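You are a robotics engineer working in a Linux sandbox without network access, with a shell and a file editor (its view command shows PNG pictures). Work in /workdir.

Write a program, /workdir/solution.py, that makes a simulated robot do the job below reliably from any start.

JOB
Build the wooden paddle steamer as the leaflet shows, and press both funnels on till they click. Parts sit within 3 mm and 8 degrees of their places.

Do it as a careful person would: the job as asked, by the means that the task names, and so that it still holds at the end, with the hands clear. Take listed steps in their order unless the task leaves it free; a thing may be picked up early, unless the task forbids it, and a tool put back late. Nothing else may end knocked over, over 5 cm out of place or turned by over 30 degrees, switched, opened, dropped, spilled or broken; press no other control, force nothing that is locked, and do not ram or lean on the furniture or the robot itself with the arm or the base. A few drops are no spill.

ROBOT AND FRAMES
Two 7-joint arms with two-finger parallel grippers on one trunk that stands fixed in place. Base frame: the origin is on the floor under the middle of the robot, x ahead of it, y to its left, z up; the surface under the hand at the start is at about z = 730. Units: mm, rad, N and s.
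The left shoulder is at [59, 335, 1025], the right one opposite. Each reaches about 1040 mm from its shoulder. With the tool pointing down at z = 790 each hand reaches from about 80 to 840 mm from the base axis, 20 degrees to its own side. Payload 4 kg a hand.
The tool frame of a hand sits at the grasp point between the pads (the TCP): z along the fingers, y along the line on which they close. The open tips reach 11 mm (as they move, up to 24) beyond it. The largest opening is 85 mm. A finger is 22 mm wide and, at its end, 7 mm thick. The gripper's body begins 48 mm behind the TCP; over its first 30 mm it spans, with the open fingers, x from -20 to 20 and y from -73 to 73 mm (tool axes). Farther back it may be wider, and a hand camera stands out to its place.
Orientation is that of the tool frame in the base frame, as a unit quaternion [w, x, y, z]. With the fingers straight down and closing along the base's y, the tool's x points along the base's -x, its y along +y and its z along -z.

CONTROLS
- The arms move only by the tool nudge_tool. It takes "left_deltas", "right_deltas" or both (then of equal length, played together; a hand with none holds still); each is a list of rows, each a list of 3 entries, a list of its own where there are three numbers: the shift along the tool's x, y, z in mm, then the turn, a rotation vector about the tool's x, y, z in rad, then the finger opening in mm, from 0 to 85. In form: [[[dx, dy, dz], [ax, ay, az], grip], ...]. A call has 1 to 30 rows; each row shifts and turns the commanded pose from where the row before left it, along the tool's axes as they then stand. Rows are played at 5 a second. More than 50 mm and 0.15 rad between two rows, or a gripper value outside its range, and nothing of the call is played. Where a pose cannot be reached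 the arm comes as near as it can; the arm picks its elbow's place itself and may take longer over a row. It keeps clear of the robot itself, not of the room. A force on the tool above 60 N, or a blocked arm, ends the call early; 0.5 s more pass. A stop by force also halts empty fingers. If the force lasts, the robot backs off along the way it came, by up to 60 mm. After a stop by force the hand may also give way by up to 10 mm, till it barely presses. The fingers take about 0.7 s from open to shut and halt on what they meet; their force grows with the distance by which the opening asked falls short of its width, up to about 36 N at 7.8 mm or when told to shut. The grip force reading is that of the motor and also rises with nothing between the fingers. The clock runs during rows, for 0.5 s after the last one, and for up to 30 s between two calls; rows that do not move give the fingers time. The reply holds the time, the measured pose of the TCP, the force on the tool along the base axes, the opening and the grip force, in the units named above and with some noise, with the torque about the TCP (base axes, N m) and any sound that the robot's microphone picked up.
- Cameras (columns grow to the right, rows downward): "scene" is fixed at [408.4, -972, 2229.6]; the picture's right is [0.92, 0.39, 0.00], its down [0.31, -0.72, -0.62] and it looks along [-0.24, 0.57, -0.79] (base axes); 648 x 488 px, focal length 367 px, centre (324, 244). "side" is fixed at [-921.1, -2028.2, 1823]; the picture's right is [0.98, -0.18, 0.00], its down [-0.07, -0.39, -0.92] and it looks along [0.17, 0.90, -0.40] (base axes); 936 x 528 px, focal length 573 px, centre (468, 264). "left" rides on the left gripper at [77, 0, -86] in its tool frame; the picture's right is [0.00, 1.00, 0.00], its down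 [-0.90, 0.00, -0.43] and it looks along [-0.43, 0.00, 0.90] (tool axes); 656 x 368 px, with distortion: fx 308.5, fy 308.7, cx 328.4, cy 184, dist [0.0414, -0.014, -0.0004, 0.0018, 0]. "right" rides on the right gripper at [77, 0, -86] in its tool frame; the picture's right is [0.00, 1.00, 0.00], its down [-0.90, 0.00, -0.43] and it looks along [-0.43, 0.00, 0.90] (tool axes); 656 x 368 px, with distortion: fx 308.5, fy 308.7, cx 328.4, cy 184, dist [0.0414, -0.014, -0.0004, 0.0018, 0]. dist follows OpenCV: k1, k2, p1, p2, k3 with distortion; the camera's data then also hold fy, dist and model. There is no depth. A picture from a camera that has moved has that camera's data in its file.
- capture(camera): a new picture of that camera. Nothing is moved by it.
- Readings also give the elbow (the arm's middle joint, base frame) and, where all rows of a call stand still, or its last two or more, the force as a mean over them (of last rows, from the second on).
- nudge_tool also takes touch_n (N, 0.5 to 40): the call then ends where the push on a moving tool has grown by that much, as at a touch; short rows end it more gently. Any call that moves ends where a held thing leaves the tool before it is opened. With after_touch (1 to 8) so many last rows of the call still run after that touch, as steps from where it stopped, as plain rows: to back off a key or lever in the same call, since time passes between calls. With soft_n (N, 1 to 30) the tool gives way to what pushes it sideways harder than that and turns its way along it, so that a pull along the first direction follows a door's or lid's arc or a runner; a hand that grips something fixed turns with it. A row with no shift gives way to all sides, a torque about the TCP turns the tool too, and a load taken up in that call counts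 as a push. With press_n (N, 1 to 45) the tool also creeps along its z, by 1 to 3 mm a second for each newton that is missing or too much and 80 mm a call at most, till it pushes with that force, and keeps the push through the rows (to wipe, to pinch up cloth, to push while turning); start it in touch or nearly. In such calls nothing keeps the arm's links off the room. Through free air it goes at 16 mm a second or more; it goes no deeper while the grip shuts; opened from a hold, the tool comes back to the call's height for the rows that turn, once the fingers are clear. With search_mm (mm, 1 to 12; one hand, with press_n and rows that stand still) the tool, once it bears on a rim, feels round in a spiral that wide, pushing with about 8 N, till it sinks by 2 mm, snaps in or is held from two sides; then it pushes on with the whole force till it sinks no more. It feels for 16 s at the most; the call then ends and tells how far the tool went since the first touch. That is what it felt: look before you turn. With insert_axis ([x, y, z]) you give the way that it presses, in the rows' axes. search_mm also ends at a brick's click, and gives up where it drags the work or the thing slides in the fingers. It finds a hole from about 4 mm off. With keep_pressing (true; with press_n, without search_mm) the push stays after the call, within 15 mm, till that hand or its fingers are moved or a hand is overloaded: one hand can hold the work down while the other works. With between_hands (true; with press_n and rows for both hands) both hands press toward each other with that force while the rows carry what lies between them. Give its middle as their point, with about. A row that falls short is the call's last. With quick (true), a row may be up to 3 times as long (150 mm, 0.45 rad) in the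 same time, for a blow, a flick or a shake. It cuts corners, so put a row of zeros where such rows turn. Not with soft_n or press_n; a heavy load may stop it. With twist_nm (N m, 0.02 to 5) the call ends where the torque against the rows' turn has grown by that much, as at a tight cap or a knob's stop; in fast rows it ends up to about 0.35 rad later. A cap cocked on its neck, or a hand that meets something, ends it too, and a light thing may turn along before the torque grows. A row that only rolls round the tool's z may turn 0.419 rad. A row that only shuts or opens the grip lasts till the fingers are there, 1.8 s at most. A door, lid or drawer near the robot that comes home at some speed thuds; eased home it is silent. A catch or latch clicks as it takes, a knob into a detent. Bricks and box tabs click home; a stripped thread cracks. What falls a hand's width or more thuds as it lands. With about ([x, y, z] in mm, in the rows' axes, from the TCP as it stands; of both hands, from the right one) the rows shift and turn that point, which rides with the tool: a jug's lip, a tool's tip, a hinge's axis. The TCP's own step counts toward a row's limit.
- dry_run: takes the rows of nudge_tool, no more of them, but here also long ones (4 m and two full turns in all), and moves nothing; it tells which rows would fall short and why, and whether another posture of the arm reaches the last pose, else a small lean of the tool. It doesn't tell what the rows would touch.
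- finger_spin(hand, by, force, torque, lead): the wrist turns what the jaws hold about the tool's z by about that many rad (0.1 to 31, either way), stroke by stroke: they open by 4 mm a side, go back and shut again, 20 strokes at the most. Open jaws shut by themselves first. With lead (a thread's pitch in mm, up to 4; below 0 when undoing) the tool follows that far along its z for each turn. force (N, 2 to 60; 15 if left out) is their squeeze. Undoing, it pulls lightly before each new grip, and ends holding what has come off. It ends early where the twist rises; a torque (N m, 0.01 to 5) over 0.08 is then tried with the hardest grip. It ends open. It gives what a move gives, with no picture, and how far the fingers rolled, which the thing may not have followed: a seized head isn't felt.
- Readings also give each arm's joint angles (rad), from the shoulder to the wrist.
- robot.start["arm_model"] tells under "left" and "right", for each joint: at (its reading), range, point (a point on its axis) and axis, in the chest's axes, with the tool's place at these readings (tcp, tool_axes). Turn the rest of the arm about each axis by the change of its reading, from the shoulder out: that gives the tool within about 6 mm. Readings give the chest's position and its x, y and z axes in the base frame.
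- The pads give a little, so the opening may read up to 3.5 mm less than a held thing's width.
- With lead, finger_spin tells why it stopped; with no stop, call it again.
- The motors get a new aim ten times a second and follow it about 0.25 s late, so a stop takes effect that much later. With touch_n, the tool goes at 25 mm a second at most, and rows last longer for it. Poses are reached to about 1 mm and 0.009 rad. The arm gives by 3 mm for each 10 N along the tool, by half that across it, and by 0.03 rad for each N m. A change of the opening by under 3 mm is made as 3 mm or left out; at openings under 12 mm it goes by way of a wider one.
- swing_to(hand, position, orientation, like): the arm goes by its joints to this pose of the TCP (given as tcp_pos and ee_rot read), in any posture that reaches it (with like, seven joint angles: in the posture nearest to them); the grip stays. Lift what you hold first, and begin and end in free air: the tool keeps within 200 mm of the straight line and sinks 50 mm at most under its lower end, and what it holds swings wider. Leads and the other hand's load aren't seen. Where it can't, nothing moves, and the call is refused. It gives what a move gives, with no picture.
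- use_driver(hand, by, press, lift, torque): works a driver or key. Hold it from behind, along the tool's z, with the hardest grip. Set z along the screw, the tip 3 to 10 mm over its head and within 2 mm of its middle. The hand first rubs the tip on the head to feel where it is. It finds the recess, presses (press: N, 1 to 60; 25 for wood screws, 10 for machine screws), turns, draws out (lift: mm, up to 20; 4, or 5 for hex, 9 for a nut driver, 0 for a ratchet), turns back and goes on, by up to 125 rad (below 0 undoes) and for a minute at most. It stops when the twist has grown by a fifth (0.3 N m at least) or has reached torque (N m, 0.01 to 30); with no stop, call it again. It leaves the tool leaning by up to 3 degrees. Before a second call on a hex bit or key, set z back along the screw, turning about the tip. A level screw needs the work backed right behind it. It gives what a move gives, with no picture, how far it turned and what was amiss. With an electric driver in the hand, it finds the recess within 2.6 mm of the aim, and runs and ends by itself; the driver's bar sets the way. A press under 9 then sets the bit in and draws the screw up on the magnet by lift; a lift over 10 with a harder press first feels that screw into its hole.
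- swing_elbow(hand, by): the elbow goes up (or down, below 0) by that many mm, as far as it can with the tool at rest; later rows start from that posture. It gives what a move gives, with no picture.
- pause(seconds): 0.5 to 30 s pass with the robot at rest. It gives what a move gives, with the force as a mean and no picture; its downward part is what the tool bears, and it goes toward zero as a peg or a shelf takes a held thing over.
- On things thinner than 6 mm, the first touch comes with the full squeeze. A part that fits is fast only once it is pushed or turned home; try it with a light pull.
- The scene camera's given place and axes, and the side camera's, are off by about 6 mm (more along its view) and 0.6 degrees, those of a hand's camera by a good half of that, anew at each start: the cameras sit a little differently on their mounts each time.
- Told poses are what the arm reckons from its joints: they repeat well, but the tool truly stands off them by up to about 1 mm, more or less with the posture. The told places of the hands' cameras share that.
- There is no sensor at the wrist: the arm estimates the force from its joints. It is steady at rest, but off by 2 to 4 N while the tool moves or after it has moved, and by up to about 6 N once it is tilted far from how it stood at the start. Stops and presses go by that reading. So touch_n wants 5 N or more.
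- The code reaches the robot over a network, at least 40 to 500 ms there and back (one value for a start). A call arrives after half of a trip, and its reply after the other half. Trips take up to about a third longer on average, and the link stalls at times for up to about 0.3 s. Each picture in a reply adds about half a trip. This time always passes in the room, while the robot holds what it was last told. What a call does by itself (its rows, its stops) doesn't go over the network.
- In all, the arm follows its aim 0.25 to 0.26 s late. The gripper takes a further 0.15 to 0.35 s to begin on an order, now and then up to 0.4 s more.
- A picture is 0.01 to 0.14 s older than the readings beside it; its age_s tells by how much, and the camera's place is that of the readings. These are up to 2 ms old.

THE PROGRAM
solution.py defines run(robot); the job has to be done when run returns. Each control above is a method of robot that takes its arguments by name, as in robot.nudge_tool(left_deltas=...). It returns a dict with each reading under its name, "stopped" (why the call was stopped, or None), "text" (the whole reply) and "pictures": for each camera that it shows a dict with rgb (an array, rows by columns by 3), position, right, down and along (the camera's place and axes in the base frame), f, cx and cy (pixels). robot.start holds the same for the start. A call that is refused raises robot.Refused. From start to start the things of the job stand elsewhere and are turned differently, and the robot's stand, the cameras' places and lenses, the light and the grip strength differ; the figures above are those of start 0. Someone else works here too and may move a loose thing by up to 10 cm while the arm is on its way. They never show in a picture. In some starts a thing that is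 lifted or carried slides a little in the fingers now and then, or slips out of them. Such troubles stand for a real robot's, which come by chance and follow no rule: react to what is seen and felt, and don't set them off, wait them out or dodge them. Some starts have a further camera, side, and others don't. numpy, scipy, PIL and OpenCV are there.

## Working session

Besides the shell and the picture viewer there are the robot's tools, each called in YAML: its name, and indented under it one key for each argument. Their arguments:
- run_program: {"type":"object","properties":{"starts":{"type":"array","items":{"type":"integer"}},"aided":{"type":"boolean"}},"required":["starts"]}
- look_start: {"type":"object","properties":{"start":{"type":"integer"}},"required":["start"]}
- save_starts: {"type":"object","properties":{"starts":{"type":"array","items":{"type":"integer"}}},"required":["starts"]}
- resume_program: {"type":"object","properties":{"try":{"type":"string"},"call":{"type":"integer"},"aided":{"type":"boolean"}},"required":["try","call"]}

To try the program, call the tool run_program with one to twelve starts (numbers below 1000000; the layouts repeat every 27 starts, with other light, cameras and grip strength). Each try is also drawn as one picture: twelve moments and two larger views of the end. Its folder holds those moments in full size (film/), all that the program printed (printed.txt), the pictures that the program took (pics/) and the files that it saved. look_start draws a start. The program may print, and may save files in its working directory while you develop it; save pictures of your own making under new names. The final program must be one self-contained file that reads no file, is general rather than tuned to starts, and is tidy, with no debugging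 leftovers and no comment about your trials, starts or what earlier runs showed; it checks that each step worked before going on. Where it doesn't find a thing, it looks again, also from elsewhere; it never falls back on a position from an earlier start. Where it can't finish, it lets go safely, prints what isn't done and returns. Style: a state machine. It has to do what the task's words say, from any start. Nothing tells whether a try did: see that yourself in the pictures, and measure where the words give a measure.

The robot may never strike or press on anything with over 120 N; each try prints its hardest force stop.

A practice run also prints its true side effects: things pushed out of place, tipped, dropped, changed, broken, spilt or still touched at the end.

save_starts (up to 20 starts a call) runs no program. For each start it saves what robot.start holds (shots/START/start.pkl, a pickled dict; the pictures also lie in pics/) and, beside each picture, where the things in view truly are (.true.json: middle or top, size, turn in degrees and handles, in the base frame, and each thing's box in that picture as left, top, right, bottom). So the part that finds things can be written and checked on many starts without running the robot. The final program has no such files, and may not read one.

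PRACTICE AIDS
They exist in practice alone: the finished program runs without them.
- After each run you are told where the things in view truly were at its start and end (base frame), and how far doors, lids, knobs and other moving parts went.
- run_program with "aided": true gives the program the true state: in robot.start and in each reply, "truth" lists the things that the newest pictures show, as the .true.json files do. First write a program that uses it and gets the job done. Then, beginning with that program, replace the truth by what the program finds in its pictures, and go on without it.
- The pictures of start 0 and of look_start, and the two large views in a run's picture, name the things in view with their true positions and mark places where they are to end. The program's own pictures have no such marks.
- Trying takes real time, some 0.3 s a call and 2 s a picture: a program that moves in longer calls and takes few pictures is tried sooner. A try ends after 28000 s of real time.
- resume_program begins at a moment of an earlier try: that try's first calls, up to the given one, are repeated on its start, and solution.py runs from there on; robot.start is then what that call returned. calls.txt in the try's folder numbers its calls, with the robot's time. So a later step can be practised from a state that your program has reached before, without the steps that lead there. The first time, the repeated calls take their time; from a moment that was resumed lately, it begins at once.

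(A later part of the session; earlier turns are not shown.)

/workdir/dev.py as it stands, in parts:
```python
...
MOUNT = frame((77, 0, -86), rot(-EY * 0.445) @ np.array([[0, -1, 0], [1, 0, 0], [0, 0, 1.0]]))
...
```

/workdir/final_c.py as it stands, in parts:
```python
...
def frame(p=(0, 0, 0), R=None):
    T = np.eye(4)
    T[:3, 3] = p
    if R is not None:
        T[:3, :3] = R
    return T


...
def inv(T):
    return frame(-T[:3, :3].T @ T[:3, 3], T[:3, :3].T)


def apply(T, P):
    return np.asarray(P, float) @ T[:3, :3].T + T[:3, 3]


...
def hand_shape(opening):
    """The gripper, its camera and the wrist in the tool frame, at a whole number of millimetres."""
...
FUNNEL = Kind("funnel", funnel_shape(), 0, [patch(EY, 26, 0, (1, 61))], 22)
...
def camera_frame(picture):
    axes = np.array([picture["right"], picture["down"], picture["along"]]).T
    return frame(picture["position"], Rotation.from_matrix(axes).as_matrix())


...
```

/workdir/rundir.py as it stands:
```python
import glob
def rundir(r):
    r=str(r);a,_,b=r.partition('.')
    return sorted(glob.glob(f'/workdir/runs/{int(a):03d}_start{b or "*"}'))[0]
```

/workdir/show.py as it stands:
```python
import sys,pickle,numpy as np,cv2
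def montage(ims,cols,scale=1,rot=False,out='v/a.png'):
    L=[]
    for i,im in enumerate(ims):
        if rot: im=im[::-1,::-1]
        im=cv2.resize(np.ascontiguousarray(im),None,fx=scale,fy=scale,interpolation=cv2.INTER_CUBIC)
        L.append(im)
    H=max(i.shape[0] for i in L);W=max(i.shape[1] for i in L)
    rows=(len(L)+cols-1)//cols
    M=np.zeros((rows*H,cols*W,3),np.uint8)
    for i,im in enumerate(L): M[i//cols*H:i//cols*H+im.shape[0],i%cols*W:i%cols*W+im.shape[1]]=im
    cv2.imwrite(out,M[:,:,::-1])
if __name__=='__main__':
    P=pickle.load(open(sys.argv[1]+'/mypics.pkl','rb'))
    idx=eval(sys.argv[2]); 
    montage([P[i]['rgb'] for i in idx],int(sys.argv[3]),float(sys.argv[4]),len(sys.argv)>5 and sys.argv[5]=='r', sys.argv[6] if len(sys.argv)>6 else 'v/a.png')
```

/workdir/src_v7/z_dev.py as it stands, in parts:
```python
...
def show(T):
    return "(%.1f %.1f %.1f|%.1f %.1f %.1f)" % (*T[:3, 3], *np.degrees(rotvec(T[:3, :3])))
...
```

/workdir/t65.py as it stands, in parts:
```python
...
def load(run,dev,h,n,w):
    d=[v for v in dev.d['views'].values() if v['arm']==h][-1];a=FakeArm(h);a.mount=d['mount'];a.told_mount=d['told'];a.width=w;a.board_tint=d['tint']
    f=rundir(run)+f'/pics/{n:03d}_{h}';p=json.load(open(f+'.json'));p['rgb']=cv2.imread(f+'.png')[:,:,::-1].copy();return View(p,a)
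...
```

View /workdir/v/b.png

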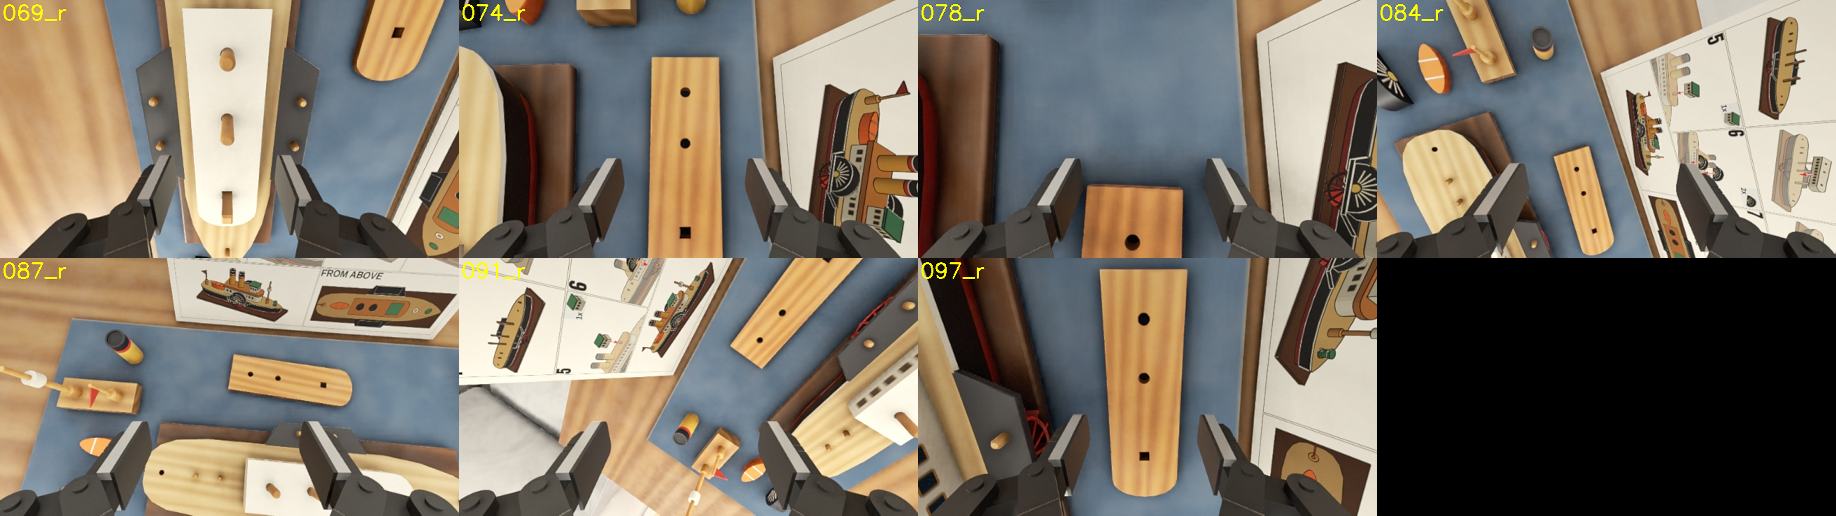

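View /workdir/v/c.png

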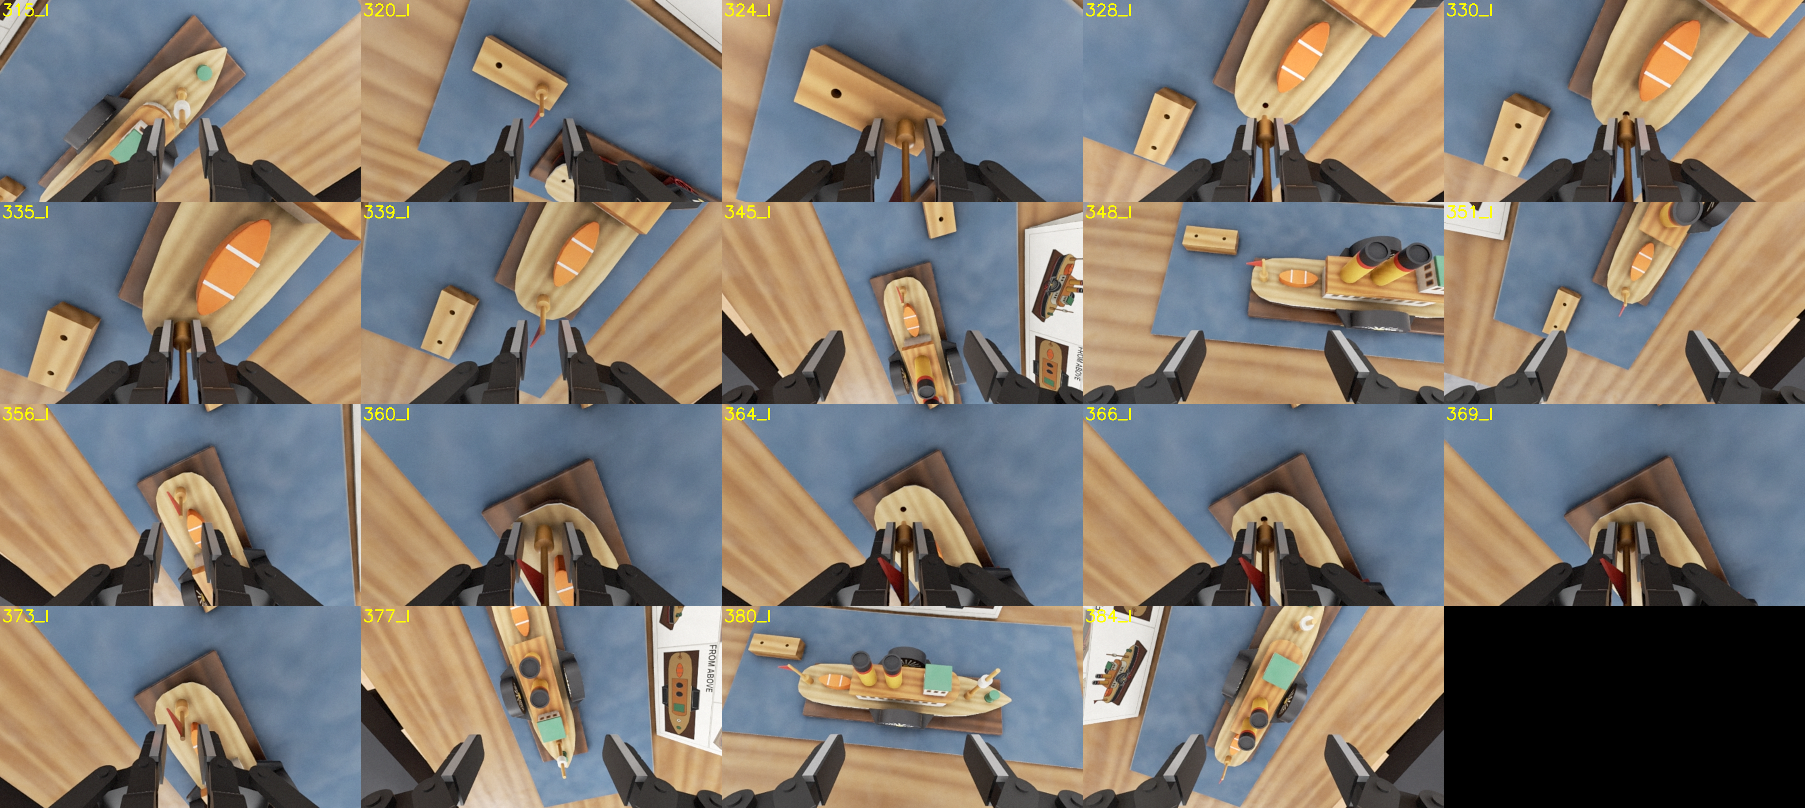

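View /workdir/v/d.png

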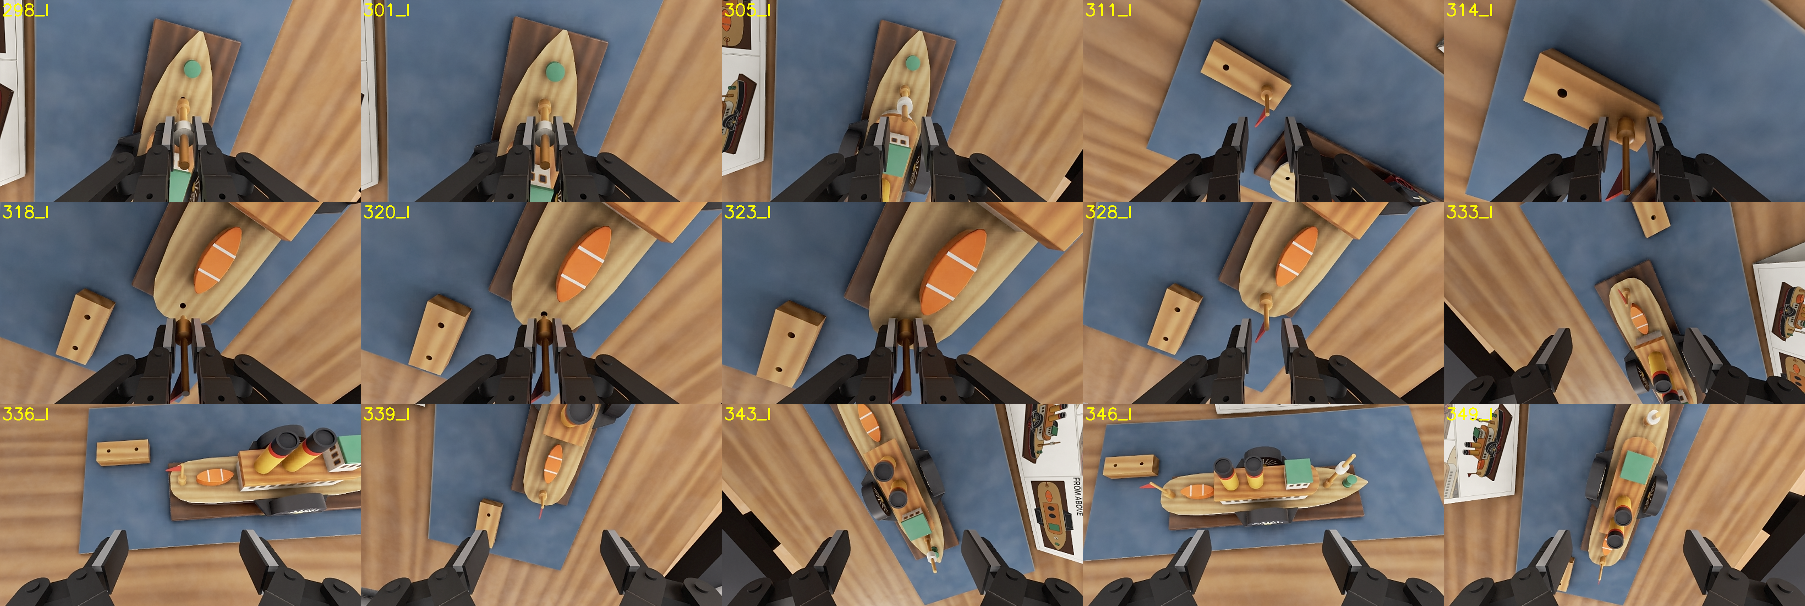

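View /workdir/v/a.png

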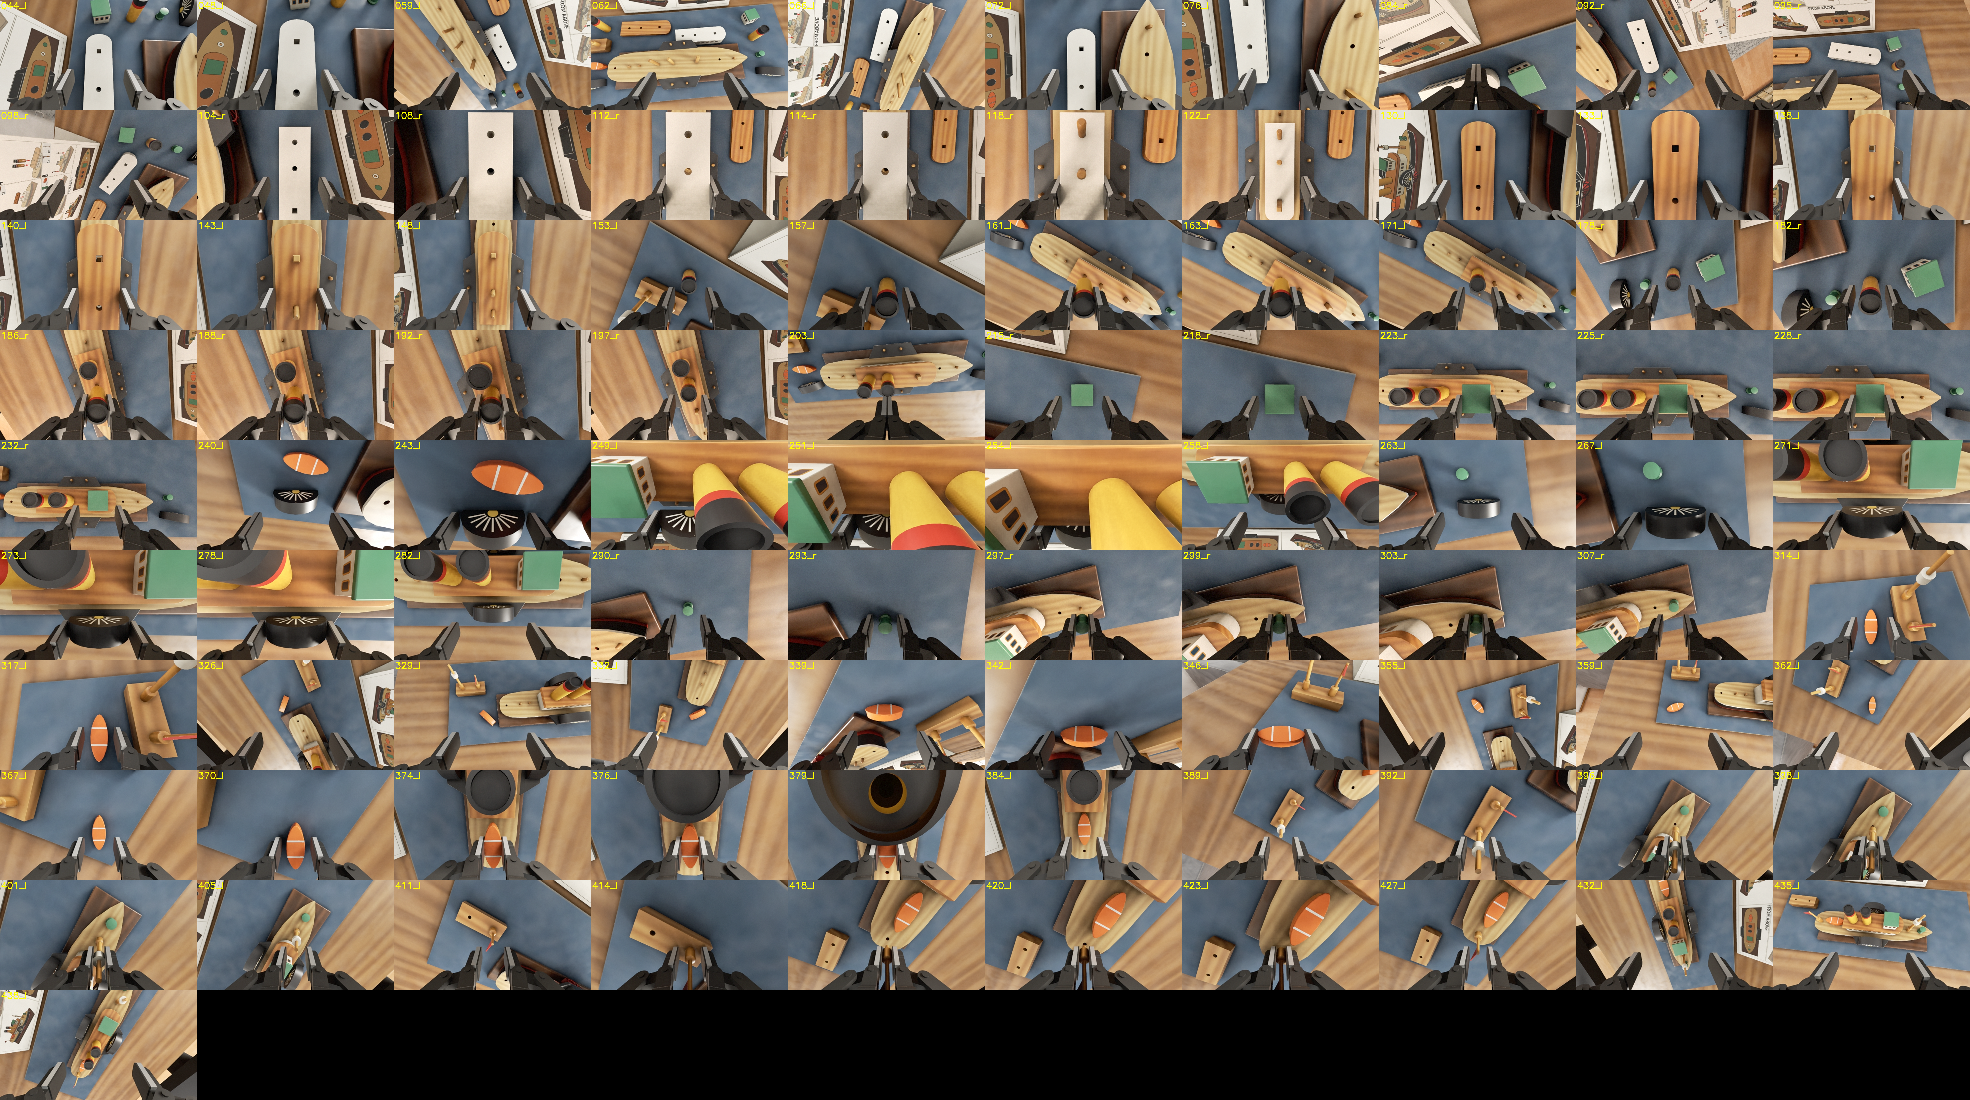

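```bash
cd /workdir && grep -n "def hand_shape" -A32 src/*.py | cut -c1-170; python - <<'E'
from dev import *
p=json.load(open('runs/041_start74/pics/379_left.json'));T=camera_frame(p)@inv(MOUNT);print(p['position'],show(T))
S=apply(T,hand_shape(24).surface)
for c in((629,121),(633,79)):
    F=apply(frame((*c,831)),FUNNEL.shape.surface);print(c,'gap to modelled hand',KDTree(F).query(S)[0].min().round(1),'to lens',np.linalg.norm(F-p['position'],axis=1).min().round(1))
E
sed -n 340,356p runs/041_start74/calls.txt | cut -c1-200; md5sum solution.py final_c.py runs/041_start74/solution.py
```

```text
src/b_models.py:19:def hand_shape(opening):
src/b_models.py-20-    """The gripper, its camera and the wrist in the tool frame, at a whole number of millimetres."""
src/b_models.py-21-    half, tip = opening / 2, tip_reach(opening)
src/b_models.py-22-    crank = np.radians(-7 + 46 * (1 - opening / FULL_OPENING))
src/b_models.py-23-    knuckle = np.array([30.6 + 31.7 * np.cos(crank), -83.5 + 31.7 * np.sin(crank)])
src/b_models.py-24-    joint, heel = np.array([half + 7.5, tip - 43.5]), np.array([half + 25.5, tip - 50.5])
src/b_models.py-25-    shape = Shape(1.5, grain=4.0, skin=-1.2)
src/b_models.py-26-
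src/b_models.py-27-    def plate(side, thickness, outline):
src/b_models.py-28-        outline = np.asarray(outline, float)
src/b_models.py-29-        outline = outline[ConvexHull(outline).vertices] * (side, 1)
src/b_models.py-30-        shape.loft([np.c_[np.full(len(outline), x), outline] for x in (-thickness, thickness)], "black", edges=False)
src/b_models.py-31-
src/b_models.py-32-    def link(*ends):
src/b_models.py-33-        return np.vstack([circle(r, *end, n=8) for end, r in ends])
src/b_models.py-34-
src/b_models.py-35-    for side in (-1, 1):
src/b_models.py-36-        plate(side, 11, oblong(half, half + 7, tip - PAD_LENGTH, tip))
src/b_models.py-37-        plate(side, 8, oblong(half + 7, half + 13, tip - 40, tip - 6))
src/b_models.py-38-        plate(side, 15, link((joint, 7), (heel, 6.5)))
src/b_models.py-39-        plate(side, 14, link((heel, 6.5), (knuckle, 8)))
src/b_models.py-40-        plate(side, 14, link((joint, 6), ((13.2, -77.5), 7)))
src/b_models.py-41-        plate(side, 20, link((0.6 * joint + 0.4 * np.array([13.2, -77.5]), 6), ((13.2, -77.5), 7)))
src/b_models.py-42-        plate(side, 8, link(((30.6, -83.5), 8), (knuckle, 8)))
src/b_models.py-43-        strip = oblong(side * (half + 1.3), side * (half + 6.6), tip - 36.0, tip - 2.2)
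src/b_models.py-44-        shape.mark(np.c_[np.full(4, 11.0), strip], EX, "white")
src/b_models.py-45-    plate(1, 15, [(-20, -48), (20, -48), (42, -80), (38, -100), (-38, -100), (-42, -80)])
src/b_models.py-46-    shape.turned([(38, -98), (38, -140)], "black", n=12, edges=False)
src/b_models.py-47-    shape.turned([(42, -140), (46, -240), (46, -355)], "white", n=12, edges=False)
src/b_models.py-48-    shape.prism(oblong(-57, -30, -19, 19), -117, -78, "black", edges=False)
src/b_models.py-49-    shape.prism(oblong(33, 83, -48, 48), -160, -137, "white", edges=False)
src/b_models.py-50-    shape.done()
src/b_models.py-51-    in_sight = list(shape.solids)
[628.8, 123.1, 914.2] (623.3 188.2 819.0|128.9 -118.2 8.4)
(629, 121) gap to modelled hand 13.9 to lens 21.3
(633, 79) gap to modelled hand 21.7 to lens 37.9
340 631.0 s nudge_tool
341 631.1 s capture
342 633.0 s nudge_tool
343 634.0 s nudge_tool
344 635.2 s nudge_tool
345 635.4 s capture
346 637.4 s dry_run
347 637.6 s dry_run
348 638.4 s nudge_tool
349 640.2 s nudge_tool
350 640.4 s capture
351 641.4 s nudge_tool
352 646.4 s nudge_tool
353 646.5 s capture
354 648.1 s nudge_tool
355 649.7 s nudge_tool
356 655.2 s nudge_tool
60d8e294047d7f2bf179632d8bba1331  solution.py
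60d8e294047d7f2bf179632d8bba1331  final_c.py
60d8e294047d7f2bf179632d8bba1331  runs/041_start74/solution.py
```

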